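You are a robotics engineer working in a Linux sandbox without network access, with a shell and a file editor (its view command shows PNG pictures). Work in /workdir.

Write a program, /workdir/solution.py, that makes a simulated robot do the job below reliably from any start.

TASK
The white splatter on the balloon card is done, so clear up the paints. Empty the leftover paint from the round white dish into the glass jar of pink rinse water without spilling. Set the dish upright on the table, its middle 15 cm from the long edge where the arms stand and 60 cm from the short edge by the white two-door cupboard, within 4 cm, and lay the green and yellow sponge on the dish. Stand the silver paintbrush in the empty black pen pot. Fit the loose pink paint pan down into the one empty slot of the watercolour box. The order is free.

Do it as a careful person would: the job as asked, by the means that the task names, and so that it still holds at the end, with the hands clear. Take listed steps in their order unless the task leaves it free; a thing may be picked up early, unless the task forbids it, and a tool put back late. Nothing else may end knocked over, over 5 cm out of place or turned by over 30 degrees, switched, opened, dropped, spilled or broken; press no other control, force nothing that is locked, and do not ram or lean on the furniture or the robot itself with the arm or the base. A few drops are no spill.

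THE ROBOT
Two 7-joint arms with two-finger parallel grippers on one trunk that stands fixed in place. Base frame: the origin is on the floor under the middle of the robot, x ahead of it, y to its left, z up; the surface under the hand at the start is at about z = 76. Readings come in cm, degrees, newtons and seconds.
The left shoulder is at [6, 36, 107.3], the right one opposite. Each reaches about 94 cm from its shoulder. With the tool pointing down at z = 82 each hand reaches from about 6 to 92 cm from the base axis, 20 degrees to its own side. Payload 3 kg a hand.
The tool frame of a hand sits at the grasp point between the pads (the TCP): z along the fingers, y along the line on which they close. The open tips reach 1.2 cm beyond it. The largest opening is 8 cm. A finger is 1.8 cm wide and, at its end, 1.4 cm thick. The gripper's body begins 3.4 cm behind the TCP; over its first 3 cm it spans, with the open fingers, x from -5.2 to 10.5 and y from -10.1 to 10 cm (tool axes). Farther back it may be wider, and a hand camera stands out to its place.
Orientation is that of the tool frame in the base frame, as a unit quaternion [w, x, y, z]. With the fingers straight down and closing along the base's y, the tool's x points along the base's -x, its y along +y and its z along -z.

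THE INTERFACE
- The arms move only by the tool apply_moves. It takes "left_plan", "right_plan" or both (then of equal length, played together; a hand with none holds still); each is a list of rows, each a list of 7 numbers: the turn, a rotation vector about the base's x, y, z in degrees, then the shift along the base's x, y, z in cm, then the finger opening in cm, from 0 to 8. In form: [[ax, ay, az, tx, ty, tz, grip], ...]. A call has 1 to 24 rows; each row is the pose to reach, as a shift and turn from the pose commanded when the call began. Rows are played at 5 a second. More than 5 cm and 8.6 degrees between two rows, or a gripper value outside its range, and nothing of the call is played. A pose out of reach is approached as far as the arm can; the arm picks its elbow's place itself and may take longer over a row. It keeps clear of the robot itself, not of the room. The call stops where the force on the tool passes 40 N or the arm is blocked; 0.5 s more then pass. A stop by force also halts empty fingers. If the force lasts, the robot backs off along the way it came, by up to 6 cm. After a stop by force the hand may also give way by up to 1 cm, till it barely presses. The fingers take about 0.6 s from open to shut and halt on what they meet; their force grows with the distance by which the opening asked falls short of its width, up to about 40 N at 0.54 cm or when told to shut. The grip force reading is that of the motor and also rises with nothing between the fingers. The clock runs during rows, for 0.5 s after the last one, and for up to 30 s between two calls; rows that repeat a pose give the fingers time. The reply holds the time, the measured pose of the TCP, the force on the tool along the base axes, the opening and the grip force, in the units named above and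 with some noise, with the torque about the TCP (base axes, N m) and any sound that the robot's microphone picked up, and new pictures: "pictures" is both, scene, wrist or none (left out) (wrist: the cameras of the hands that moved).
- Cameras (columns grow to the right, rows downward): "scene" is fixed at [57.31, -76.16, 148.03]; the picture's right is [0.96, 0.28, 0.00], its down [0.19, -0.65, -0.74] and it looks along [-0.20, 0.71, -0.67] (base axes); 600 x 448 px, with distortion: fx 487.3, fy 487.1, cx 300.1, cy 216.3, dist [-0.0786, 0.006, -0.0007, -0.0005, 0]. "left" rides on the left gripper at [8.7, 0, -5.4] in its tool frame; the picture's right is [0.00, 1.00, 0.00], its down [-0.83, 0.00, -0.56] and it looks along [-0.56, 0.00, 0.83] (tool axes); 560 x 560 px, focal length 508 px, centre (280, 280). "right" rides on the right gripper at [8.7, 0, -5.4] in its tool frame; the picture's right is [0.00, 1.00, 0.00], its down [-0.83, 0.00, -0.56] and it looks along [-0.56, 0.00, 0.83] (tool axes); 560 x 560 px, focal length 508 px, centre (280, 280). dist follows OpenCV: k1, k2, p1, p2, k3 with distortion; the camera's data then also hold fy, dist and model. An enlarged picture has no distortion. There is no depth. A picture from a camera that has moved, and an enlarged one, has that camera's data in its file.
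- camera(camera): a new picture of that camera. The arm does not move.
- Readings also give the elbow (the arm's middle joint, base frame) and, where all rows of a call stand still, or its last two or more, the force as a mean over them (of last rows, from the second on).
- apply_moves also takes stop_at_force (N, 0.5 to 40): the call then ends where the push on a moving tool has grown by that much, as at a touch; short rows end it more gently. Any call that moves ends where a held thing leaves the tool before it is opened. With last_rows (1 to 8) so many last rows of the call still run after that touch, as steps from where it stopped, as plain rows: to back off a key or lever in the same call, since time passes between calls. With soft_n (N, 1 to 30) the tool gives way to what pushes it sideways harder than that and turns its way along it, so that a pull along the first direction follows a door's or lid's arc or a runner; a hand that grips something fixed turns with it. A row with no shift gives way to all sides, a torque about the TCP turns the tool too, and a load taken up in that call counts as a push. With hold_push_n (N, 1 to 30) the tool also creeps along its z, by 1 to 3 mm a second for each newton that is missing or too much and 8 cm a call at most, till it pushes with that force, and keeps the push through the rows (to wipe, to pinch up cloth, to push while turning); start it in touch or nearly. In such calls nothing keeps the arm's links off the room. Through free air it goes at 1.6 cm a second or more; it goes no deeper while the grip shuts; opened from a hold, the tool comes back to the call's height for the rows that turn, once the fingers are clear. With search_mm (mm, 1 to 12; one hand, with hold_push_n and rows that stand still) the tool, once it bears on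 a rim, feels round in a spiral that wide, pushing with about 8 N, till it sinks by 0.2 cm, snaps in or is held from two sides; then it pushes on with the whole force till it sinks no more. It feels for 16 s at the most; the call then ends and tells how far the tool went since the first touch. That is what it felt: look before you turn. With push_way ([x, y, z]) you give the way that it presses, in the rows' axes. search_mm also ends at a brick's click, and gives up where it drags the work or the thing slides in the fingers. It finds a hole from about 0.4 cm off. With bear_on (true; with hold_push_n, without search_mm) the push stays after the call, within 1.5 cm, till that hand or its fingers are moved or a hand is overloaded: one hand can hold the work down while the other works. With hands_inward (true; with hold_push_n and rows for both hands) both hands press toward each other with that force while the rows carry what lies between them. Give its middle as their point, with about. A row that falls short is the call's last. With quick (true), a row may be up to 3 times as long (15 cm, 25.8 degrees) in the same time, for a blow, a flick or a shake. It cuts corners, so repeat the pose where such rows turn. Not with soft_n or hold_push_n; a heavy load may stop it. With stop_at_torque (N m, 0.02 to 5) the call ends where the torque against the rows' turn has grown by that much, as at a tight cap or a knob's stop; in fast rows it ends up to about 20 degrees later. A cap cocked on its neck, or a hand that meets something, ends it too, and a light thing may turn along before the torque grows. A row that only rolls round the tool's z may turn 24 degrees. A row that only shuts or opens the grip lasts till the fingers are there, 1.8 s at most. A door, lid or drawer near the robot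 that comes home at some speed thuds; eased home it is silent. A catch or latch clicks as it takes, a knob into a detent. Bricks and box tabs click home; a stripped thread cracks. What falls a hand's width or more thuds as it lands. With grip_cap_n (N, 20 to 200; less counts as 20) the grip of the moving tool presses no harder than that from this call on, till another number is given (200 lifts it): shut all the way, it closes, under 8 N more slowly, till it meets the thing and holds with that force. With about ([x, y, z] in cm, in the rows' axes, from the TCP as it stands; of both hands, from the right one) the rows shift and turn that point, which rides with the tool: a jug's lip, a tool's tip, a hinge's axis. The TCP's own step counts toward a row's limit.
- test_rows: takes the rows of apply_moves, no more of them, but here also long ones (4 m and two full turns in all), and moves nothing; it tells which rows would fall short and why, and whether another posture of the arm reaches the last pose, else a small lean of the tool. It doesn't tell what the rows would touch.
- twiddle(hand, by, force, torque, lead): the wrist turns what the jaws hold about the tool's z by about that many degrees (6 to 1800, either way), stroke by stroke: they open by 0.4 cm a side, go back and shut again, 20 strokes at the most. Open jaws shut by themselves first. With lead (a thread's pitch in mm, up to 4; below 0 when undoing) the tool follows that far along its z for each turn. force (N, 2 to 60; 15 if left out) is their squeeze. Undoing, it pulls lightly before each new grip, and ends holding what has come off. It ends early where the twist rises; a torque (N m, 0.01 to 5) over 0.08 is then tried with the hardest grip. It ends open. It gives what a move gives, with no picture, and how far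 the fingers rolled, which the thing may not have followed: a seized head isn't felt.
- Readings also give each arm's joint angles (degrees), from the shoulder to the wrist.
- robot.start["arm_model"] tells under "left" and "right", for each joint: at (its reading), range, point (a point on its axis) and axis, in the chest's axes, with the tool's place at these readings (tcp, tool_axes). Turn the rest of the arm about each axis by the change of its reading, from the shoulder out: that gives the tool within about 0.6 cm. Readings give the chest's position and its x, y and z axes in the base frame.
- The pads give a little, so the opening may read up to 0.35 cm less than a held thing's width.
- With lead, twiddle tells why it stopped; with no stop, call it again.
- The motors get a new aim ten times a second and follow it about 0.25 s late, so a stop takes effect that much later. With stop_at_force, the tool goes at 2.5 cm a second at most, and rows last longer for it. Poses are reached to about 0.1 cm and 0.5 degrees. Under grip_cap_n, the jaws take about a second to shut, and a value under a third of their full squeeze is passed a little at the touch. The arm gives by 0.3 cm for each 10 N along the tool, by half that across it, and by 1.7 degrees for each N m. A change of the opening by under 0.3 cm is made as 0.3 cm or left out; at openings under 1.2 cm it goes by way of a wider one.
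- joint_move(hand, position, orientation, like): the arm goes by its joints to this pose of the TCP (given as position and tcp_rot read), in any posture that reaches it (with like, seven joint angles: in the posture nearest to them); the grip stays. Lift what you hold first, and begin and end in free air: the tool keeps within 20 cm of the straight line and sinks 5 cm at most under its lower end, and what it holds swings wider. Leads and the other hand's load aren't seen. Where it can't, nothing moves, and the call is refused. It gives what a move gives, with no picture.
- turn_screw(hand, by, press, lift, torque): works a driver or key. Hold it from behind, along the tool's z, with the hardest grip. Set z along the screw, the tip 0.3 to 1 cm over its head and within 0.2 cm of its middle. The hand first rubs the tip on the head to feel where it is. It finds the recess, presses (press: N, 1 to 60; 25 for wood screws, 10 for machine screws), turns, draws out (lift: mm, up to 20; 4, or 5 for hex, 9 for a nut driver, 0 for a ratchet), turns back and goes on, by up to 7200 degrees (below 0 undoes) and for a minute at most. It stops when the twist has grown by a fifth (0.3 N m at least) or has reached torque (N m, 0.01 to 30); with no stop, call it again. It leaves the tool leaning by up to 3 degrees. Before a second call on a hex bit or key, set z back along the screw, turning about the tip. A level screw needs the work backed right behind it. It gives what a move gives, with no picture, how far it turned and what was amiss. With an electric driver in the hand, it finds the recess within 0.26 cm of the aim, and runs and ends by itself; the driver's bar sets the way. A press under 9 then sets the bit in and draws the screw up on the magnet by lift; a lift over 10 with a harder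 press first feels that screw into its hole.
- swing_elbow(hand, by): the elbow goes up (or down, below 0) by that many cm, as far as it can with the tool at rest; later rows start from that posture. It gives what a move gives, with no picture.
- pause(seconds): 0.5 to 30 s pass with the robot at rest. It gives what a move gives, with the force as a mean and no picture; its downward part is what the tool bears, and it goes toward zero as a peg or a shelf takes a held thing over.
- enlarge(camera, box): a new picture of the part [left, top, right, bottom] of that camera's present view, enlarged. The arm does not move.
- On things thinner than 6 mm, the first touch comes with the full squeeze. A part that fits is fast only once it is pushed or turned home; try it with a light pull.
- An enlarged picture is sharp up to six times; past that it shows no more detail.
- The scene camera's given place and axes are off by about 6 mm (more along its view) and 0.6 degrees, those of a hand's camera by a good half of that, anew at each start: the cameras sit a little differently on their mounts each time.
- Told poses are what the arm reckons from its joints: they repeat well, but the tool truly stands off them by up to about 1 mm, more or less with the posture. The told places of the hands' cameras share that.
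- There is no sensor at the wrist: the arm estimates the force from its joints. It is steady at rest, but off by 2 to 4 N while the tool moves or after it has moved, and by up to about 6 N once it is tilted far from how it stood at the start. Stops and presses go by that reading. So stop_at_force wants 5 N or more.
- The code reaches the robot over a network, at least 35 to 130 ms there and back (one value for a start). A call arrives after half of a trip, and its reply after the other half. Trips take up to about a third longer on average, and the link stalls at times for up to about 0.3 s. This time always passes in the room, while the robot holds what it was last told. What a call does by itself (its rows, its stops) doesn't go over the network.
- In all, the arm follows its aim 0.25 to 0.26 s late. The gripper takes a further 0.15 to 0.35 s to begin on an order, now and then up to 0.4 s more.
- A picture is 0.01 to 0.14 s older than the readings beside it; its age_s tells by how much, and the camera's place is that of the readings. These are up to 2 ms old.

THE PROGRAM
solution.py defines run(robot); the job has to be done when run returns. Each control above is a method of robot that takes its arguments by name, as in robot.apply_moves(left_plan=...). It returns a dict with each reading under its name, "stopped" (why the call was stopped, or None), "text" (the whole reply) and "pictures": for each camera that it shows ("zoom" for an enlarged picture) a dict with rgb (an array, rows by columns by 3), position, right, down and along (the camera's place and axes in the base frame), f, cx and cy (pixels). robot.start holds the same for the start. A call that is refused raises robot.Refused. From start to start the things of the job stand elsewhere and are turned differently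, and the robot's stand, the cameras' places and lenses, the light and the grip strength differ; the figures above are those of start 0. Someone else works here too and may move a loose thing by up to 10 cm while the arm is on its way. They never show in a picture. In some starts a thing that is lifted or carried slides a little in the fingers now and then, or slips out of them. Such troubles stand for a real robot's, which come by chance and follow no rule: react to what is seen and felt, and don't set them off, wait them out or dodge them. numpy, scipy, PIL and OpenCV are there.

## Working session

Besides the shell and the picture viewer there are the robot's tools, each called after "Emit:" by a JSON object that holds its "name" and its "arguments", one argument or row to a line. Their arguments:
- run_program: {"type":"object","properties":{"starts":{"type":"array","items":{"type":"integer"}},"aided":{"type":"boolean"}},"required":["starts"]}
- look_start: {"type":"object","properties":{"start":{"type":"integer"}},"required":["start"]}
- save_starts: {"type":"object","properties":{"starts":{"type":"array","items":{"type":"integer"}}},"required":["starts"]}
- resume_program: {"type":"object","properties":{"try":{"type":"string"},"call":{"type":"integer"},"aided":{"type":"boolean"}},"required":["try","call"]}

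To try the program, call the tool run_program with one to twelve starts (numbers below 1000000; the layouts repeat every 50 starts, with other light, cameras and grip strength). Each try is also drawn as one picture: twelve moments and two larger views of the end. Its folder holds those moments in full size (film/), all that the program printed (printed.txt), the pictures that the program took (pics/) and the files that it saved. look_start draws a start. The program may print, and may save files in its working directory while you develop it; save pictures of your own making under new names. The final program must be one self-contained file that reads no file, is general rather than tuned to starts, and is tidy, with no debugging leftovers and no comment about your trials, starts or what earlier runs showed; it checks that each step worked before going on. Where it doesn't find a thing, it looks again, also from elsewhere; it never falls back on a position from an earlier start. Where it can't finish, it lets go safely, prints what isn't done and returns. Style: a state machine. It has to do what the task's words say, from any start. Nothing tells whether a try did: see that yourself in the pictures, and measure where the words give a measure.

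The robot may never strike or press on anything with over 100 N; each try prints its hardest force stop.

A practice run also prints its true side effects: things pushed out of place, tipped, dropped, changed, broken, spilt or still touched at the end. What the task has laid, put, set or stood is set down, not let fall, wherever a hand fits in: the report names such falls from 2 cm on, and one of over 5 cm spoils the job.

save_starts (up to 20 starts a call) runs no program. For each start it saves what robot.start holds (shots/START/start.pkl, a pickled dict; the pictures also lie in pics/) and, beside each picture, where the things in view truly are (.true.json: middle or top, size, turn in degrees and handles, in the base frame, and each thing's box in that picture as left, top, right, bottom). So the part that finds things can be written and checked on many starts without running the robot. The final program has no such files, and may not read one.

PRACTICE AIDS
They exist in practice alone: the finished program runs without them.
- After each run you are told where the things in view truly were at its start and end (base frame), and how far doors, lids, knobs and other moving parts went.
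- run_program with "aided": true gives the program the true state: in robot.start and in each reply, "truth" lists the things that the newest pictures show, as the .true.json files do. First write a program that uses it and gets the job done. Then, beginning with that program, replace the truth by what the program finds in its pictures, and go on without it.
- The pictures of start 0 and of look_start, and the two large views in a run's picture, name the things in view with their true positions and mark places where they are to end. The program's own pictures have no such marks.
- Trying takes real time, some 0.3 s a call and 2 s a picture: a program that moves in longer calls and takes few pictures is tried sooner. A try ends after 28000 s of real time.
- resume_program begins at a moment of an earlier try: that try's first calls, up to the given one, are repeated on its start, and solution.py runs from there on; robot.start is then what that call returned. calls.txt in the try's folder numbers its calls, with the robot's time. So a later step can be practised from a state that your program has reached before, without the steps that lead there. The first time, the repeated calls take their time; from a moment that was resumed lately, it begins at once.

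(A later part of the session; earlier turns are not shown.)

```bash
cd /workdir && cat src/p2_vision.py
```

```text
# ======================================================================== vision

# What a thing looks like, in its own frame. The outline has a row (point, tangent, offset to the right)
# for each spot on an edge; a patch is (such rows, picture layer, weight). A match needs `enough` score.
Model = namedtuple("Model", "outline patches enough")
Match = namedtuple("Match", "score pose")

# Colour layers: middle hue, half width, least and most saturation.
TINTS = {"pink": (332, 20, 0.24, 1), "rinse": (355, 24, 0.08, 0.42), "red": (8, 26, 0.35, 1),
         "yellow": (48, 17, 0.35, 1), "green": (120, 32, 0.17, 1), "mint": (172, 20, 0.3, 1),
         "blue": (225, 24, 0.3, 1), "glass": (150, 40, 0.02, 0.25), "wood": (34, 22, 0.12, 0.6),
         "grey": (0, 999, -1, 0.15)}
# The pans of the box by their layers, row by row from the empty slot.
PALETTE = (("", "green", "yellow", "red", "red"), ("", "mint", "mint", "dark", ""),
           ("", "dark", "blue", "dark", "blue"), ("", "dark", "dark", "red", "yellow"))
# The brush's radius along its length, from the end of the handle.
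BRUSH_PROFILE = ((0, 3.4, 6.4, 9.4, 12, 15.4, 16.4, 19.6, 20.3, 21.7), (.17, .3, .42, .5, .53, .47, .44, .27, .31, .04))
PAINT_HALF = (1.52, 2.59)


def circle(radius, z, count=40):
    angle = np.linspace(0, 2 * np.pi, count, endpoint=False)
    cosine, sine, zero = np.cos(angle), np.sin(angle), np.zeros(count)
    return np.column_stack([radius * cosine, radius * sine, zero + z, -sine, cosine, zero, zero])


def line(start, end, count):
    way = np.subtract(end, start)
    shares = (np.arange(count)[:, None] + 0.5) / count
    return np.column_stack([start + shares * way, np.tile(way / np.linalg.norm(way), (count, 1)), np.zeros(count)])


def rectangle(half, z, grow=0.0, count=10, middle=(0, 0)):
    corners = [(middle[0] + i * (half[0] + grow), middle[1] + k * (half[1] + grow), z)
               for i, k in ((1, 1), (-1, 1), (-1, -1), (1, -1), (1, 1))]
    return np.vstack([line(start, end, count) for start, end in zip(corners, corners[1:])])


def flanks(start, end, count, share=1.0):
    """Both sides of a stretch of the brush, at a share of its radius."""
    rows = np.vstack([line((start, 0, 0), (end, 0, 0), count), line((end, 0, 0), (start, 0, 0), count)])
    rows[:, 6] = share * np.interp(rows[:, 0], *BRUSH_PROFILE)
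    return rows


def slab_model(half, z, layer, darkness, enough):
    """A flat top of one colour."""
    inside = np.vstack([rectangle(half, z, -0.35, 6), rectangle(np.multiply(half, 0.4), z, 0, 2)])
    outline = rectangle(half, z)
    return Model(outline, [(inside, layer, 0.5), (rectangle(half, z, 0.45, 6), layer, -0.7),
                           (inside, "dark", darkness), (outline, "rise", -0.3)], enough)


def rims_model(middles, z, layer, enough):
    """Pans by the step from their paint to their white rim; the first has this colour."""
    rims = np.vstack([rectangle(PAINT_HALF, z, 0, 16, middle) for middle in middles])
    return Model(rims[::4], [(rims, "rise", -2.0), (rectangle(PAINT_HALF, z, -0.6, 4, middles[0]), layer, 1.0)], enough)


def box_model():
    cells = {(-row * PAN_PITCH[0], column * PAN_PITCH[1]): layer
             for row, layers in enumerate(PALETTE) for column, layer in enumerate(layers)}
    patches = [(np.vstack([rectangle(PAINT_HALF, 0, -0.7, 1, middle) for middle in cells if cells[middle] == layer]),
                layer, 0.06 * count) for layer, count in Counter(cells.values()).items() if layer]
    return Model(np.vstack([rectangle(PAINT_HALF, 0, 0.1, 2, middle) for middle in cells]), patches, 1.1)


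def corner_model():
    def edges(inward, count):
        return [line((inward, -inward, 0), (12, -inward, 0), count), line((inward, -12, 0), (inward, -inward, 0), count)]
    inside = np.vstack([*edges(1.5, 6), line((3, -3, 0), (12, -12, 0), 6)])
    return Model(np.vstack(edges(0, 20)), [(inside, "grey", 0.4), (inside, "wood", -0.4), (edges(-1.5, 10)[0], "wood", 0.4),
                                           (line((-1.2, -3.5, 0), (-1.2, 0, 0), 8), "wood", 0.5)], 1.52)


MODELS = {
    "corner": corner_model(),
    "box": box_model(),
    "jar": Model(np.vstack([circle(JAR_NECK_RADIUS, JAR_HEIGHT, 50), circle(JAR_RADIUS - 0.1, 0.4, 20)]),
                 [(np.vstack([circle(3.3, 1, 14), circle(3.3, 3.5, 14), circle(1.5, 2, 6)]), "rinse", 1.0),
                  (circle(5.6, 2, 20), "rinse", -0.5), (circle(3.68, 9.7, 30), "glass", 0.4)], 0.98),
    "pot": Model(np.vstack([circle(POT_RADIUS - 0.1, POT_HEIGHT - 0.1, 50), circle(POT_RADIUS - 0.1, 0.3, 25)]),
                 [(circle(POT_RADIUS - 0.15, POT_HEIGHT - 0.1, 24), "light", -0.25), (circle(2.6, 0.4, 12), "light", -0.2),
                  (circle(5.2, POT_HEIGHT, 16), "light", 0.3), (circle(3, 4, 16), "grey", 0.2)], 0.78),
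    "dish": Model(circle(DISH_RADIUS, DISH_HEIGHT, 60),
                  [(circle(DISH_RADIUS, DISH_HEIGHT, 60), "rise", 0.6), (circle(3.3, DISH_HEIGHT, 16), "light", 0.1),
                   (circle(1.6, DISH_HEIGHT, 8), "light", 0.1), (circle(5.2, DISH_HEIGHT, 16), "light", -0.2),
                   (circle(2.8, DISH_HEIGHT, 16), "grey", 0.2)], 1.35),
    "sponge": slab_model(np.divide(SPONGE_SIZE[:2], 2), SPONGE_SIZE[2], "green", 0.1, 0.92),
    "pan": slab_model(PAINT_HALF, PAN_SIZE[2], "pink", -0.5, 1.08),
    "brush": Model(flanks(0, BRUSH_LENGTH, 42),
                   [(flanks(0, 15, 30), "rise", 0.6), (flanks(0, 2.5, 6), "rise", 0.2), (flanks(-2.8, -0.3, 6), "rise", -0.2),
                    (flanks(0, 15, 14, 0.4), "grey", 0.2), (flanks(-1, 4, 6, 5), "grey", 0.3),
                    (flanks(0, 12, 14, 3), "dark", -0.5)], 1.45),
}
HELD_MODELS = {
    "pan": rims_model([(0, 0)], PAN_SIZE[2], "pink", 2.2),
    "dish": Model(circle(DISH_RADIUS, DISH_HEIGHT, 90), [(circle(DISH_RADIUS, DISH_HEIGHT, 90), "rise", 0.6)], 0.4),
    "brush": Model(flanks(13, BRUSH_LENGTH, 40), [(flanks(13, BRUSH_LENGTH, 40), "rise", 0.3)], 0.5),
}
STANDING_BRUSH = Model(flanks(0, 19, 40), [(flanks(0, 15, 30), "rise", 0.6)], 0.8)
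BESIDE_SLOT = rims_model([(-row * PAN_PITCH[0], column * PAN_PITCH[1])
                          for row, column in ((0, 1), (0, 2), (1, 1), (1, 2), (2, 0), (2, 1))], 0, "green", 2.2)
# Points whose hull holds a thing, or a finger beside the middle of its pad.
BODIES = {"pan": list(product((-1.7, 1.7), (-2.8, 2.8), (0, PAN_SIZE[2]))),
          "sponge": list(product((-4.9, 4.9), (-3.4, 3.4), (0, SPONGE_SIZE[2]))),
          "brush": list(product((0, BRUSH_LENGTH), (-0.6, 0.6), (-0.6, 0.6))),
          "dish": np.vstack([circle(4.5, DISH_HEIGHT), circle(3.3, 0)])[:, :3],
          "jar": np.vstack([circle(4.6, JAR_HEIGHT), circle(4.6, 0)])[:, :3],
          "pot": np.vstack([circle(4.3, POT_HEIGHT), circle(4.3, 0)])[:, :3]}
FINGER = np.array([(x, y, z) for x in (-1.1, 1.1)
                   for y, z in ((0.45, 1.4), (1.5, 1.4), (0.45, -1.6), (1.9, -1.6), (1.3, -3.4), (3.6, -3.4))])
# How each thing is searched for: its colour, the point that has this colour, and the yaws to try.
SEARCHES = {"corner": (None, (0, 0, 0), (0,)),
            "box": ("mint", (-PAN_PITCH[0], PAN_PITCH[1], 0), range(0, 360, 6)),
            "pan": ("pink", (0, 0, PAN_SIZE[2]), range(0, 180, 12)),
            "sponge": ("green", (0, 0, SPONGE_SIZE[2]), range(0, 180, 10)),
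            "dish": (None, (0, 0, DISH_HEIGHT), (0,)), "jar": (None, (0, 0, 4), (0,)), "pot": (None, (0, 0, 5), (0,))}


class Picture:
    """A picture in neutral colours, with its camera, and with the parts that are covered."""

    def __init__(self, shot, gains):
        self.rgb = (shot["rgb"] * gains / 255).astype(np.float32)
        self.camera = shift(*shot["position"])
        self.camera[:3, :3] = np.column_stack([shot["right"], shot["down"], shot["along"]])
        self.focal, self.centre = shot["f"], np.array([shot["cx"], shot["cy"]])
        self.free = np.ones(self.rgb.shape[:2], np.float32)
        self.layers = {}

    def pixels(self, points):
        local = carry(inverse(self.camera), points)
        return local[:, :2] / np.maximum(local[:, 2:], 1) * self.focal + self.centre

    def silhouette(self, points):
        return cv2.fillConvexPoly(np.zeros_like(self.free), cv2.convexHull(self.pixels(points).astype(np.int32)), 1)

    def cover(self, points):
        self.free *= 1 - self.silhouette(points)

    def cast(self, pixels, z):
        """Where the rays through these pixels meet the level z."""
        rays = np.column_stack([(pixels - self.centre) / self.focal, np.ones(len(pixels))]) @ self.camera[:3, :3].T
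        return place_of(self.camera) + rays * (z - self.camera[2, 3]) / np.minimum(rays[:, 2:], -0.05)

    def project(self, poses, rows):
        """Pixels and edge directions of a model's rows, for a stack of poses."""
        local = (inverse(self.camera) @ poses).astype(np.float32)
        points = rows[:, :3].astype(np.float32) @ local[:, :3, :3].transpose(0, 2, 1) + local[:, None, :3, 3]
        tangents = rows[:, 3:6].astype(np.float32) @ local[:, :3, :3].transpose(0, 2, 1)
        depth = np.maximum(points[..., 2:], 0.5)
        flat = points[..., :2] / depth
        ways = tangents[..., :2] - flat * tangents[..., 2:]
        ways /= np.linalg.norm(ways, axis=-1, keepdims=True) + 1e-6
        flat += ways[..., ::-1] * (-1, 1) * rows[:, 6:] / depth
        return (flat * self.focal + self.centre).astype(np.float32), ways

    def layer(self, name, blur):
        if (name, blur) not in self.layers:
            if name in ("edges", "rise"):
                image = self.slopes(name, blur)
            else:
                image = cv2.GaussianBlur(self.layer(name, 0), (0, 0), blur / 2) if blur else self.colour(name)
            self.layers[name, blur] = image.astype(np.float32)
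        return self.layers[name, blur]

    def colour(self, name):
        smooth = cv2.GaussianBlur(self.rgb, (0, 0), 1)
        if name in ("light", "dark"):
            light = np.tanh(2 * np.log((smooth.mean(2) + 0.01) / np.median(smooth)))
            return light if name == "light" else np.clip(-2 - light / 0.3, 0, 1)
        hue, saturation, _ = cv2.split(cv2.cvtColor(smooth, cv2.COLOR_RGB2HSV))
        middle, width, least, most = TINTS[name]
        inside = np.minimum((width - np.abs(wrap(hue - middle))) / 8,
                            np.minimum(saturation - least, most - saturation) / 0.06)
        return np.clip(inside + 0.5, 0, 1)

    def slopes(self, name, blur):
        """Edges as the cosine and sine of twice their angle; the rise as the way that has white on its left."""
        scale = max(0.8, blur / 2.5)
        smooth = cv2.GaussianBlur(np.sqrt(self.rgb if name == "edges" else self.rgb.min(2)), (0, 0), scale)
        across, down = (cv2.Sobel(smooth, cv2.CV_32F, i, 1 - i) * scale / 8 for i in (1, 0))
        if name == "edges":
            xx, yy, xy = (across * across).mean(2), (down * down).mean(2), (across * down).mean(2)
            field = np.dstack([yy - xx, -2 * xy]) / (xx + yy + 0.012 ** 2)[..., None]
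        else:
            field = np.dstack([-down, across]) / np.sqrt(across ** 2 + down ** 2 + 0.02 ** 2)[..., None]
        return cv2.GaussianBlur(field, (0, 0), 0.6 * blur)

    def scores(self, model, poses, blur, least_seen):
        """How well the model fits at each pose; what is out of sight beyond 1 - least_seen counts against it."""
        total = 0
        for rows, name, weight in [(model.outline, "edges", 1.0), *model.patches]:
            pixels, ways = self.project(poses, rows)
            values, seen = (cv2.remap(image, pixels, None, cv2.INTER_LINEAR) for image in (self.layer(name, blur), self.free))
            if name == "edges":
                ways = np.dstack([ways[..., 0] ** 2 - ways[..., 1] ** 2, 2 * ways[..., 0] * ways[..., 1]])
            if values.ndim == 3:
                values = (values * ways).sum(2)
            total += weight * (values * seen).sum(1) / np.maximum(seen.sum(1), least_seen * len(rows))
        return total

    def blur_for(self, length, pose):
        """The blur, a power of two in pixels, that spans about this length at a pose."""
        pixels = length * self.focal / np.linalg.norm(place_of(pose) - place_of(self.camera))
        return int(2 ** np.clip(np.round(np.log2(pixels)), 0, 4))

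    def refine(self, model, pose, spreads, pivot, least_seen, stiffness=0.005, rounds=15):
        """The best match near a pose; spreads are the likely shifts and turns in the pivot's axes."""
        random = np.random.default_rng(0)
        mean, spread = np.zeros(6), np.eye(6)
        first_blur = self.blur_for(0.5 * max(spreads[:3]), pivot)

        def stepped(steps):
            moves = np.tile(np.eye(4), (len(steps), 1, 1))
            moves[:, :3, :3] = Rotation.from_rotvec(steps[:, 3:] * spreads[3:], degrees=True).as_matrix()
            moves[:, :3, 3] = steps[:, :3] * spreads[:3]
            return pivot @ moves @ inverse(pivot) @ pose

        for done in range(rounds):
            blur = max(1, first_blur >> (4 * done // rounds))
            steps = mean + random.normal(size=(250, 6)) @ np.linalg.cholesky(spread).T
            scores = self.scores(model, stepped(steps), blur, least_seen)
            best = steps[np.argsort(stiffness * ((steps * np.sign(spreads)) ** 2).sum(1) - scores)[:20]]
            spread = 0.25 * spread + 0.75 * (best - mean).T @ (best - mean) / len(best) + 1e-6 * np.eye(6)
            mean = best.mean(0)
        found = stepped(mean[None])
        return Match(float(self.scores(model, found, self.blur_for(0.07, pivot), least_seen)[0]), found[0])

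    def best_of(self, model, poses, count, least_seen):
        """The best few of many rough poses, none close to another."""
        chosen = []
        if len(poses):
            blur = self.blur_for(0.35, shift(*self.cast(self.centre[None], TABLE_Z)[0]))
            scores = np.concatenate([self.scores(model, poses[first:first + 4000], blur, least_seen)
                                     for first in range(0, len(poses), 4000)])
            for pose in poses[np.argsort(-scores)[:300]]:
                if len(chosen) < count and all(apart(pose, other) > 1.5 or difference(pose, other)[1] > 25 for other in chosen):
                    chosen.append(pose)
        return chosen

    def spots(self, z, step, layer=None):
        """A grid of points on the level z, on what has this colour."""
        pixels = max(3, int(step * self.focal / (self.camera[2, 3] - z)))
        wanted = self.free if layer is None else self.free * self.layer(layer, 4)
        rows, columns = np.nonzero(wanted[::pixels, ::pixels] > 0.5)
        points = self.cast(np.column_stack([columns, rows]) * pixels, z)
        return points[np.linalg.norm(points - place_of(self.camera), axis=1) < 90]


def brush_guesses(picture, box):
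    """Poses of a brush along the long straight edges of the picture, propped up where it crosses the box."""
    grey = (np.sqrt(picture.rgb.min(2)).clip(0, 1) * 255).astype(np.uint8)
    segments = cv2.createLineSegmentDetector().detect(grey)[0]
    poses = []
    for segment, z in product([] if segments is None else segments.reshape(-1, 2, 2), (0.5, 1.2)):
        a, b = picture.cast(segment, TABLE_Z + z)
        if 2.5 < np.linalg.norm(b - a) < BRUSH_LENGTH:
            for start, end in ((a, b), (b, a)):
                yaw = np.degrees(np.arctan2(*(end - start)[1::-1]))
                poses += [frame(*start[:2], TABLE_Z + 0.2, yaw + swerve) @ shift(-back, side)
                          for back in (0, 2, 4.5, 8, 12) for side, swerve in ((0.25, 2), (-0.25, -2), (0.45, 0), (-0.45, 0))]
    poses = np.array(poses).reshape(-1, 4, 4)
    free_length = np.full(len(poses), np.inf)
    for along in np.arange(BRUSH_LENGTH - 2, 0, -0.5):
        free_length[over_box(poses @ shift(along), box)] = along
    return np.array([pose @ turn(Y, -max(1.5, np.degrees((BOX_HEIGHT + 0.35) / length)))
                     for pose, length in zip(poses, free_length) if length > 7]).reshape(-1, 4, 4)


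def rough_guesses(picture, name, box):
    """Poses to begin a search from. The pan may lie on the box, and the sponge on the dish."""
    if name == "brush":
        return brush_guesses(picture, box)
    layer, anchor, yaws = SEARCHES[name]
    turned = np.array([turn(Z, yaw) @ shift(*np.negative(anchor)) for yaw in yaws])
    stacks = []
    for level in {"box": (BOX_HEIGHT,), "pan": (0, BOX_HEIGHT), "sponge": (0, DISH_HEIGHT)}.get(name, (0,)):
        points = picture.spots(TABLE_Z + level + anchor[2], 0.9 if layer else 0.6, layer)
        poses = np.tile(turned, (len(points), 1, 1))
        poses[:, :3, 3] += np.repeat(points, len(yaws), axis=0)
        stacks.append(poses[over_box(poses, box) == (level > 0)] if name == "pan" else poses)
    return np.concatenate(stacks)


def over_box(poses, box):
    outline = [] if box is None else [Prism(box @ shift(*BOX_MIDDLE), BOX_HALF, 0.3, -np.inf, np.inf)]
    return distance_to_prisms(poses[:, :3, 3], outline) <= 0


def search(picture, name, least_seen, box, near=None):
    """The best match of a thing that lies on the table, anywhere or near its last place."""
    model, guesses = MODELS[name], rough_guesses(picture, name, box)
    if near is not None:
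        guesses = guesses[np.linalg.norm(guesses[:, :2, 3] - near[:2, 3], axis=1) < 12]
    guesses = picture.best_of(model, guesses, 6 if name == "brush" else 4, least_seen)
    turning = {"corner": 1.5, "box": 2.5, "pan": 5, "sponge": 5, "brush": 1.5}.get(name, 0)
    spreads = (0.6, 0.35, 0, 0, 0, turning) if name == "brush" else (0.45, 0.45, 0.2, 0, 0, turning)
    matches = [Match(0.0, None)]
    for guess in guesses + [near] * (near is not None):
        score, pose = picture.refine(model, guess, spreads, upright(guess, guess[2, 3]), least_seen)
        matches.append(Match(score, at_height(pose, guess[2, 3])))
    return max(matches, key=lambda match: match.score)


class Eyes:
    """Finds and checks things with the hands' cameras, and keeps their places up to date."""

    def __init__(self, link, places):
        self.link, self.places, self.gains = link, places, {}

    def picture(self, arm):
        shot = self.link.call("camera", camera=arm.name)["pictures"][arm.name]
        if arm.name not in self.gains:
            colours = shot["rgb"][::4, ::4].reshape(-1, 3) + 1.0
            greys = colours[(colours.min(1) > 0.72 * colours.max(1)) & (np.abs(colours.mean(1) - 140) < 95)]
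            self.gains[arm.name] = 1 / np.median(greys / greys.mean(1, keepdims=True), axis=0)
        picture = Picture(shot, self.gains[arm.name])
        for side in (-1, 1):
            picture.cover(carry(arm.pose, (FINGER + (0, arm.gap / 2, 0)) * (1, side, 1)))
        return picture

    def scan(self, pictures, name):
        """Look for a thing anywhere in these pictures; with no place to go by, the match has to be clearer."""
        for score, pose in sorted((search(picture, name, 0.9, self.places.get("box")) for picture in pictures),
                                  key=lambda match: match.score):
            if score > 1.12 * MODELS[name].enough:
                self.places[name] = pose

    def find(self, picture, name):
        """Look for a thing round its last place; tells whether it is there."""
        before = self.places[name]
        score, pose = search(picture, name, 0.6, self.places.get("box"), before)
        if score < MODELS[name].enough:
            return False
        turned = yaw_of(pose) - yaw_of(before)
        self.places[name] = pose @ turn(Z, wrap(turned, SYMMETRY.get(name, 360)) - turned)
        return True

    def find_slot(self, picture, doubt):
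        """Measure the slot closely from the pans beside it; tells whether they are where expected."""
        before = self.places["box"]
        score, pose = picture.refine(BESIDE_SLOT, before, doubt * np.array([1, 1, 0.7, 0, 0, 2.5]), before, 0.04)
        if score > BESIDE_SLOT.enough:
            self.places["box"] = pose
        return score > BESIDE_SLOT.enough

    def find_held(self, arm, name, expected):
        """The pose of the thing in the fingers; the expected one if it cannot be made out."""
        model, least_seen = HELD_MODELS[name], 0.9 if name == "pan" else 0.3
        score, pose = self.picture(arm).refine(model, expected, (0.35, 0.3, 0.35, 1.5, 4, 1.5), arm.pose, least_seen,
                                               0.02 if name == "brush" else 0.005)
        return pose if score > model.enough else expected

    def sponge_is_held(self, arm, expected):
        picture = self.picture(arm)
        body = picture.silhouette(carry(expected, BODIES["sponge"])) > 0
        return (picture.layer("green", 0) + picture.layer("yellow", 0))[body].mean() > 0.55

    def pan_is_seated(self, picture):
        """Whether pink paint lies in the slot, in line and level with the pans beside it."""
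        if not (self.find_slot(picture, 0.4) or self.find(picture, "box") and self.find_slot(picture, 0.4)):
            return False
        slot = self.places["box"]
        seat = raised(slot, -PAN_SIZE[2])
        score, pan = picture.refine(MODELS["pan"], seat, (0.2, 0.2, 0.4, 3, 3, 2), slot, 0.6)
        return score > MODELS["pan"].enough and difference(pan, seat)[0] < 0.02 * difference(picture.camera, seat)[0]

    def dish_is_empty(self, picture):
        """Seen from above, a pool of paint is of one colour, but the bare floor of the dish is stained."""
        floor = picture.silhouette(carry(self.places["dish"], circle(2.3, 0.7)[:, :3])) > 0
        colours = cv2.GaussianBlur(picture.rgb, (0, 0), 1.5)[floor]
        warmth = 1 - colours[:, 1:].min(1) / np.maximum(colours[:, 0], 0.01)
        return np.percentile(warmth, 98) - np.median(warmth) > 0.06

    def sponge_is_laid(self, picture):
        """Whether the sponge lies level at the height of the dish's rim, over the dish."""
        if not self.find(picture, "sponge"):
            return False
        sponge = self.places["sponge"]
        return sponge[2, 3] > TABLE_Z + DISH_HEIGHT / 2 and apart(sponge, self.places["dish"]) < 2.5

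    def brush_is_stood(self, picture):
        """Whether the brush leans from the floor of the pot against its rim."""
        poses = np.array([upright(self.places["pot"]) @ frame(0, 0, POT_FLOOR + 0.2, yaw) @ shift(-back, side)
                          @ turn(Y, np.degrees(np.arctan2(back + 3.2, POT_HEIGHT - POT_FLOOR)) - 90)
                          for yaw in range(0, 360, 4) for back in (1, 2.2, 3.4) for side in (-1, -0.5, 0, 0.5, 1)])
        return any(picture.refine(STANDING_BRUSH, pose, (0.4, 0.4, 0, 2, 2, 0), upright(pose), 0.6).score
                   > STANDING_BRUSH.enough for pose in picture.best_of(STANDING_BRUSH, poses, 4, 0.6))

    def has_stayed(self, name, before, now):
        """Whether a fair share of a thing's edges is in the same place in two pictures from one spot."""
        body = before.silhouette(carry(self.places[name], BODIES[name])) * before.free > 0
        edges, later = before.layer("edges", 1)[body], now.layer("edges", 1)[body]
        return (edges * later).sum() >= 0.4 * (edges * edges).sum()
```

```bash
cd /workdir && cat src/p3_motion.py
```

```text
# ======================================================================== motion

Route = namedtuple("Route", "cost poses note")
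Plan = namedtuple("Plan", "cost arm joints route")

CAMERA_PITCH = 34.2
CAMERA = shift(8.7, 0, -5.4) @ turn(Y, -CAMERA_PITCH) @ turn(Z, 90)     # in the tool frame
# The hand and wrist as spheres (x, y, z, radius) in the tool frame.
HAND_SPHERES = np.array(
    [(x, y, -4.4, 1.0) for x in (-1, 1) for y in np.linspace(-9.3, 9.3, 7)]
    + [(0, y, -8, 2.4) for y in (-8, -4, 4, 8)]
    + [(-5.2, -1.4, -3.4, 0), (-5.2, 1.4, -3.4, 0), (-4.2, 0, -6.3, 1.4)]
    + [(9.2, 0, -5.4, 2.2), (6, 0, -7.3, 1.2), (0, -7, -12, 3.2), (0, 7, -12, 3.2)]
    + [(0, 0, -12.5, 4.8), (0, 0, -18, 5.2), (0, 0, -24, 5.2)])
# Joint angles of an idle arm: out to its side, with the hand's camera looking back over the table.
PARKED = {"left": (-100, 25, 2, 117, 36, 131, 22), "right": (-110, 26, 21, 123, 29, 133, 24)}


def leaning(lean, roll=0.0):
    """The tool pointing down, with its camera on the -x side; the fingers lean towards +x."""
    return turn(X, roll) @ turn(Y, 180 - lean)


def backed(pose, by):
    return pose @ shift(z=-by)


def swing(start, end, yaw_turn):
    """Three poses that lead from start to end while turning by yaw_turn about the vertical."""
    unturned = turn(Z, -yaw_turn) @ end
    unturned[:3, 3] = place_of(end)
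    poses = []
    for share in (1 / 3, 2 / 3, 1):
        pose = between(start, unturned, share)
        pose[:3, :3] = turn(Z, yaw_turn * share)[:3, :3] @ pose[:3, :3]
        poses.append(pose)
    return poses


def distance_to_link(points, start, end):
    along = (end - start)[:, None]
    offset = points - start[:, None]
    share = np.clip((offset * along).sum(-1) / (along * along).sum(-1), 0, 1)
    return np.linalg.norm(offset - share[..., None] * along, axis=-1)


def hand_clearance(tools, prisms, opening):
    """Least room that the hand leaves, for each of a stack of tool poses; the fingertips just have to fit."""
    def carried(points):
        return np.asarray(points) @ tools[:, :3, :3].transpose(0, 2, 1) + tools[:, None, :3, 3]

    middles = carried(HAND_SPHERES[:, :3])
    room = np.minimum(distance_to_prisms(middles, prisms), middles[..., 2] - TABLE_Z + 0.7) - HAND_SPHERES[:, 3]
    tips = carried([(x, side * (opening / 2 + 0.7), 0.5) for x in (-0.4, 0.4) for side in (-1, 1)])
    return np.where(distance_to_prisms(tips, prisms).min(1) > 0.8, room.min(1), -1)


class Kinematics:
    """One arm's joints (radians), worked on for many postures at once."""

    def __init__(self, model, chest):
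        self.zero = np.radians(model["at"])
        self.low, self.high = np.radians(model["range"]).T
        self.points = np.array(model["point"]) + chest
        self.axes = np.array(model["axis"]) / np.linalg.norm(model["axis"], axis=1)[:, None]
        self.cross = np.array([np.cross(np.eye(3), axis) for axis in self.axes])
        self.tool = shift(*(np.array(model["tcp"]) + chest))
        self.tool[:3, :3] = Rotation.from_matrix(np.array(model["tool_axes"]).T).as_matrix()

    def forward(self, joints):
        """Tool poses, and a point and the direction of each joint's axis."""
        rotation, offset = np.tile(np.eye(3), (len(joints), 1, 1)), np.zeros((len(joints), 3))
        points, axes = [], []
        for point, axis, cross, angle in zip(self.points, self.axes, self.cross, (joints - self.zero).T):
            points.append(rotation @ point + offset)
            axes.append(rotation @ axis)
            angle = angle[:, None, None]
            rotation = rotation @ (np.eye(3) + np.sin(angle) * cross + (1 - np.cos(angle)) * (cross @ cross))
            offset = points[-1] - rotation @ point
        moved = np.tile(np.eye(4), (len(joints), 1, 1))
        moved[:, :3, :3], moved[:, :3, 3] = rotation, offset
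        return moved @ self.tool, np.stack(points, 1), np.stack(axes, 1)

    def solve(self, joints, goals, rounds):
        """Least-motion steps towards the goals; gives the postures and which of them got there."""
        lever = 30.0
        for _ in range(rounds):
            tools, points, axes = self.forward(joints)
            twist = Rotation.from_matrix(goals[:, :3, :3] @ tools[:, :3, :3].transpose(0, 2, 1)).as_rotvec()
            error = np.hstack([(goals[:, :3, 3] - tools[:, :3, 3]) / lever, twist])
            size = np.linalg.norm(error, axis=1)
            error *= np.minimum(1, 0.5 / (size + 1e-9))[:, None]
            rates = np.concatenate([np.cross(axes, tools[:, None, :3, 3] - points) / lever, axes], 2)
            weights = np.linalg.solve(rates.transpose(0, 2, 1) @ rates + 1e-3 * np.eye(6), error[..., None])
            joints = np.clip(joints + (rates @ weights)[..., 0], self.low + 0.04, self.high - 0.04)
        return joints, size * lever < 0.3

    def margin(self, joints):
        """Degrees to the nearest joint limit, or to the stretched elbow."""
        to_limit = np.degrees(np.minimum(joints - self.low, self.high - joints)).min(1)
        return np.minimum(to_limit, np.degrees(joints[:, 3]) - 32)

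    def links(self, joints):
        """The column, upper arm and forearm as (start, end, radius)."""
        points = self.forward(joints)[1]
        shoulder, elbow, wrist = points[:, 0], points[:, 3], points[:, 5]
        return [(shoulder - 30 * Z, shoulder, 7.5), (shoulder, elbow, 7.0), (elbow, wrist, 5.0)]

    def clearance(self, joints, prisms, opening, other_links):
        """Least room between this arm and the room, itself and the other arm."""
        tools, points, axes = self.forward(joints)
        elbow, wrist = points[:, 3], points[:, 5]
        forearm = np.stack([wrist + 8 * axes[:, 5]] + [wrist + k * (elbow - wrist) for k in (0, .25, .5, .75, 1)], 1)
        hand = HAND_SPHERES[:, :3] @ tools[:, :3, :3].transpose(0, 2, 1) + tools[:, None, :3, 3]
        column, upper_arm, own_forearm = self.links(joints)
        rooms = [hand_clearance(tools, prisms, opening),
                 np.minimum(distance_to_prisms(forearm, prisms), forearm[..., 2] - TABLE_Z).min(1) - 7]
        for start, end, radius in [column, upper_arm, *other_links]:
            rooms.append((distance_to_link(hand, start, end) - HAND_SPHERES[:, 3]).min(1) - radius)
        for start, end, radius in [column, *other_links]:
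            rooms.append(distance_to_link(forearm, start, end).min(1) - radius - 6.5)
        start, end, radius = own_forearm
        rooms.append((distance_to_link(hand[:, :-3], start, end) - HAND_SPHERES[:-3, 3]).min(1) - radius + 2)
        return np.min(rooms, 0)

    def seeds(self, goals, random):
        """Varied elbow-up postures that face the goals."""
        count = len(goals)
        reach = goals[:, :2, 3] - self.points[0, :2]
        heading = np.arctan2(reach[:, 1], reach[:, 0]) * self.axes[0, 2]
        sideways = random.uniform(-0.9, 0.9, count)
        return np.stack([heading + sideways, random.uniform(-0.4, 0.8, count), -sideways,
                         random.uniform(1.3, 2.6, count), random.normal(0, 1.0, count),
                         random.uniform(0.3, 1.8, count), random.uniform(-3.3, 1.7, count)], 1)


class Link:
    """The robot, with its latest readings."""

    def __init__(self, robot):
        self.robot, self.reply = robot, robot.start

    def call(self, control, **arguments):
        try:
            reply = getattr(self.robot, control)(**arguments)
        except self.robot.Refused as refusal:
            raise Refusal(f"{control} was refused: {refusal}") from None
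        if "left_position" in reply:
            self.reply = reply
        return reply


class Arm:
    def __init__(self, link, name):
        self.link, self.name = link, name
        self.kinematics = Kinematics(link.reply["arm_model"][name], np.array(link.reply["chest position"]))
        self.opening = 8.0
        self.parked = np.radians(PARKED[name])

    def reading(self, what):
        return np.array(self.link.reply[f"{self.name}_{what}"], float)

    @property
    def pose(self):
        pose = shift(*self.reading("position"))
        pose[:3, :3] = Rotation.from_quat(np.roll(self.reading("tcp_rot"), -1)).as_matrix()
        return pose

    @property
    def joints(self):
        return np.radians(self.reading("joint angles"))

    @property
    def gap(self):
        return float(self.reading("finger_gap"))

    def rows(self, poses):
        here, rows, twist = self.pose, [], np.zeros(3)
        for pose in poses:
            short = Rotation.from_matrix(pose[:3, :3] @ here[:3, :3].T).as_rotvec(degrees=True)
            long_way = short * (1 - 360 / max(np.linalg.norm(short), 1e-6))
            twist = short if np.linalg.norm(short - twist) <= np.linalg.norm(long_way - twist) else long_way
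            rows.append([*twist.tolist(), *(place_of(pose) - place_of(here)).tolist(), self.opening])
        return rows

    def play(self, poses, **options):
        return self.link.call("apply_moves", **{f"{self.name}_plan": self.rows(poses)}, pictures="none", **options)

    def follow(self, poses, step=3.5, swivel=7.5, ease=False, **options):
        """Go through the poses in rows of at most step and swivel; gives why it was stopped, or None."""
        path = [self.pose, *poses]
        lengths = [max(far / step, angle / swivel, 1e-3) for far, angle in map(difference, path, path[1:])]
        marks = np.concatenate([[0], np.cumsum(lengths)])
        calls = int(np.ceil(marks[-1] / (15 if ease else 23)))
        count = int(np.ceil(marks[-1] / calls * (1.5 if ease else 1)))
        shares = np.arange(1, count + 1) / count
        if ease:
            shares = shares * shares * (3 - 2 * shares)
        for call in range(calls):
            stations = np.interp((call + shares) / calls * marks[-1], marks, np.arange(len(path)))
            legs = np.minimum(stations.astype(int), len(poses) - 1)
            rows = [between(path[leg], path[leg + 1], station - leg) for leg, station in zip(legs, stations)]
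            stopped = self.play(rows + rows[-1:], **options)["stopped"]
            if stopped:
                return stopped
            far, angle = difference(self.pose, rows[-1])
            if far > 1.0 or angle > 4:
                return "the pose is out of reach"
        return None

    def move(self, poses, **options):
        stopped = self.follow(poses, **options)
        if stopped:
            raise Setback(f"the {self.name} arm was stopped: {stopped}")

    def can_follow(self, poses):
        path = [between(a, b, share) for a, b in zip([self.pose, *poses], poses) for share in (0.5, 1)]
        reply = self.link.call("test_rows", **{f"{self.name}_plan": self.rows(path)})
        return not any("fall short" in key for key in reply)

    def set_fingers(self, opening, **options):
        self.opening = float(opening)
        for _ in range(2):
            if not self.play([self.pose] * 4, **options)["stopped"]:
                break

    def go_to_joints(self, goal):
        """Follow a straight line in joint space, in legs short enough to keep to it; False if refused."""
        start = self.joints
        legs = int(np.abs((goal - start) * (1, 1, 1, 1, .7, .7, .4)).max() / np.radians(45)) + 1
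        for joints in np.linspace(start, goal, legs + 1)[1:]:
            tool = self.kinematics.forward(joints[None])[0][0]
            orientation = np.roll(Rotation.from_matrix(tool[:3, :3]).as_quat(), 1)
            try:
                stopped = self.link.call("joint_move", hand=self.name, position=place_of(tool).tolist(),
                                         orientation=orientation.tolist(), like=np.degrees(joints).tolist())["stopped"]
            except Refusal:
                return False
            if stopped:
                raise Setback(f"the {self.name} arm was stopped: {stopped}")
        return True


class Planner:
    """Picks, among candidate tool routes, those that an arm can follow with the most room."""

    def __init__(self, arms):
        self.arms = arms
        self.random = np.random.default_rng(0)

    def other(self, arm):
        return next(other for other in self.arms if other is not arm)

    def other_links(self, arm, joints):
        kinematics = self.other(arm).kinematics
        tool = kinematics.forward(joints[None])[0]
        hand = tool[:, :3, 3] - 7 * tool[:, :3, 2]
        links = [(start, end, radius + 3) for start, end, radius in kinematics.links(joints[None])]
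        return links + [(hand, hand - 15 * tool[:, :3, 2], 11.0)]

    def choose(self, routes, prisms, opening, arm=None, from_here=False):
        """Plans, best first. With from_here the routes begin at the arm's present posture."""
        poses = np.array([route.poses for route in routes])
        room = hand_clearance(poses.reshape(-1, 4, 4), prisms, opening).reshape(len(poses), -1)
        room = room[:, int(from_here):].min(1)
        costs = np.array([route.cost for route in routes])
        order = np.argsort(costs + self.crowding(room) + self.random.uniform(0, 3, len(room)))
        order = order[room[order] > 0.3]
        plans = []
        for first in range(0, min(len(order), 1200), 200):
            batch = order[first:first + 200]
            for candidate in [arm] if arm else self.arms:
                tried = batch if from_here else np.repeat(batch, max(3, 300 // len(batch)))
                for index, joints, cost in zip(*self.rehearse(candidate, poses[tried], prisms, opening, from_here)):
                    plans.append(Plan(cost + costs[tried[index]], candidate, joints, routes[tried[index]]))
            if plans and min(plan.cost for plan in plans) < 4 + first / 100:
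                break
        best = {}
        for plan in sorted(plans, key=lambda plan: plan.cost):
            best.setdefault((plan.arm.name, id(plan.route)), plan)
        return list(best.values())

    @staticmethod
    def crowding(room):
        return 6 * np.maximum(0, 1 - room / 2.5) ** 2 + 1.5 * np.maximum(0, 1 - room / 6)

    def rehearse(self, arm, poses, prisms, opening, from_here):
        """Track each route as the arm would; gives the indices, first postures and costs of those that work."""
        kinematics = arm.kinematics
        other_links = self.other_links(arm, self.other(arm).parked)
        if from_here:
            first, alive = np.tile(arm.joints, (len(poses), 1)), np.arange(len(poses))
            room, margin = np.full(len(poses), np.inf), np.full(len(poses), np.inf)
        else:
            second = poses[:, min(1, poses.shape[1] - 1)]
            first = kinematics.solve(kinematics.seeds(second, self.random), second, 30)[0]
            first, reached = kinematics.solve(first, poses[:, 0], 7)
            room, margin = kinematics.clearance(first, prisms, opening, other_links), kinematics.margin(first)
            alive = np.flatnonzero(reached & (margin > 4) & (room > 1))
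        joints, motion = first.copy(), np.zeros(len(poses))
        for leg in range(poses.shape[1] - 1):
            if not len(alive):
                break
            start, end = poses[:, leg], poses[:, leg + 1]
            twist = Rotation.from_matrix(end[:, :3, :3] @ start[:, :3, :3].transpose(0, 2, 1)).as_rotvec()
            way = end[:, :3, 3] - start[:, :3, 3]
            steps = int(max(np.linalg.norm(way[alive], axis=1).max() / 6,
                            np.linalg.norm(twist[alive], axis=1).max() / 0.25)) + 1
            for share in np.arange(1, steps + 1) / steps:
                goals = start[alive]
                goals[:, :3, :3] = Rotation.from_rotvec(twist[alive] * share).as_matrix() @ goals[:, :3, :3]
                goals[:, :3, 3] += way[alive] * share
                moved, reached = kinematics.solve(joints[alive], goals, 4)
                motion[alive] += np.abs(moved - joints[alive]).max(1)
                joints[alive] = moved
                margin[alive] = np.minimum(margin[alive], kinematics.margin(moved))
                room[alive] = np.minimum(room[alive], kinematics.clearance(moved, prisms, opening, other_links))
                alive = alive[reached & (margin[alive] > 2.5) & (room[alive] > 0.3)]
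                if not len(alive):
                    break
        costs = (self.crowding(room) + 5 * np.maximum(0, 1 - margin / 22) ** 2 + 0.15 * motion
                 + 0.25 * np.abs(first - arm.joints).max(1) + 0.3 * np.abs(first[:, 2]))
        return alive, first[alive], costs[alive]

    def ways(self, arm, goal, prisms):
        """Chains of postures that take an empty hand to the goal high over the table, short ones first."""
        kinematics, start = arm.kinematics, arm.joints
        other_links = self.other_links(arm, self.other(arm).joints)

        def room(postures):
            over_things = hand_clearance(raised(kinematics.forward(postures)[0], -11), [], 8.0)
            return np.minimum(kinematics.clearance(postures, prisms, 8.0, other_links), over_things)

        shares = np.linspace(0, 1, 14)[:, None]
        at_start, at_goal = np.minimum(room(np.array([start, goal])) - 0.5, 3.0)
        needed = np.interp(np.linspace(0, 1, 3 * len(shares)), (0, .15, .3, .7, .85, 1),
                           (at_start, at_start, 2, 2, at_goal, at_goal))
        for spread in (0, 0.15, 0.25, 0.35, 0.5, 0.5, 0.7, 0.7):
            chains = np.tile(np.linspace(start, goal, 4), (40 if spread else 1, 1, 1))
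            chains[:, 1:3] += spread * (self.random.normal(0, 0.8, (len(chains), 1, 7)) - (0, 0.6, 0, 0, 0, 0, 0)
                                        + self.random.normal(0, 0.5, (len(chains), 2, 7)))
            chains[:, 1:3] = np.clip(chains[:, 1:3], kinematics.low + 0.1, kinematics.high - 0.1)
            postures = chains[:, :3, None] + shares * np.diff(chains, axis=1)[:, :, None]
            free = (room(postures.reshape(-1, 7)).reshape(len(chains), -1) >= needed).all(1)
            lengths = np.linalg.norm(np.diff(chains, axis=1), axis=2).sum(1)
            for index in sorted(np.flatnonzero(free), key=lengths.__getitem__)[:2]:
                yield chains[index, 1:] if spread else [goal]

    def travel(self, arm, goal, prisms):
        """Bring an empty hand to a posture; tells whether it got there."""
        for retry in range(3):
            if np.abs(goal - arm.joints).max() < 0.02:
                return True
            way = next(islice(self.ways(arm, goal, prisms), retry, None), None)
            if way is None:
                return False
            if all(arm.go_to_joints(posture) for posture in way):
                return True
        return False
```

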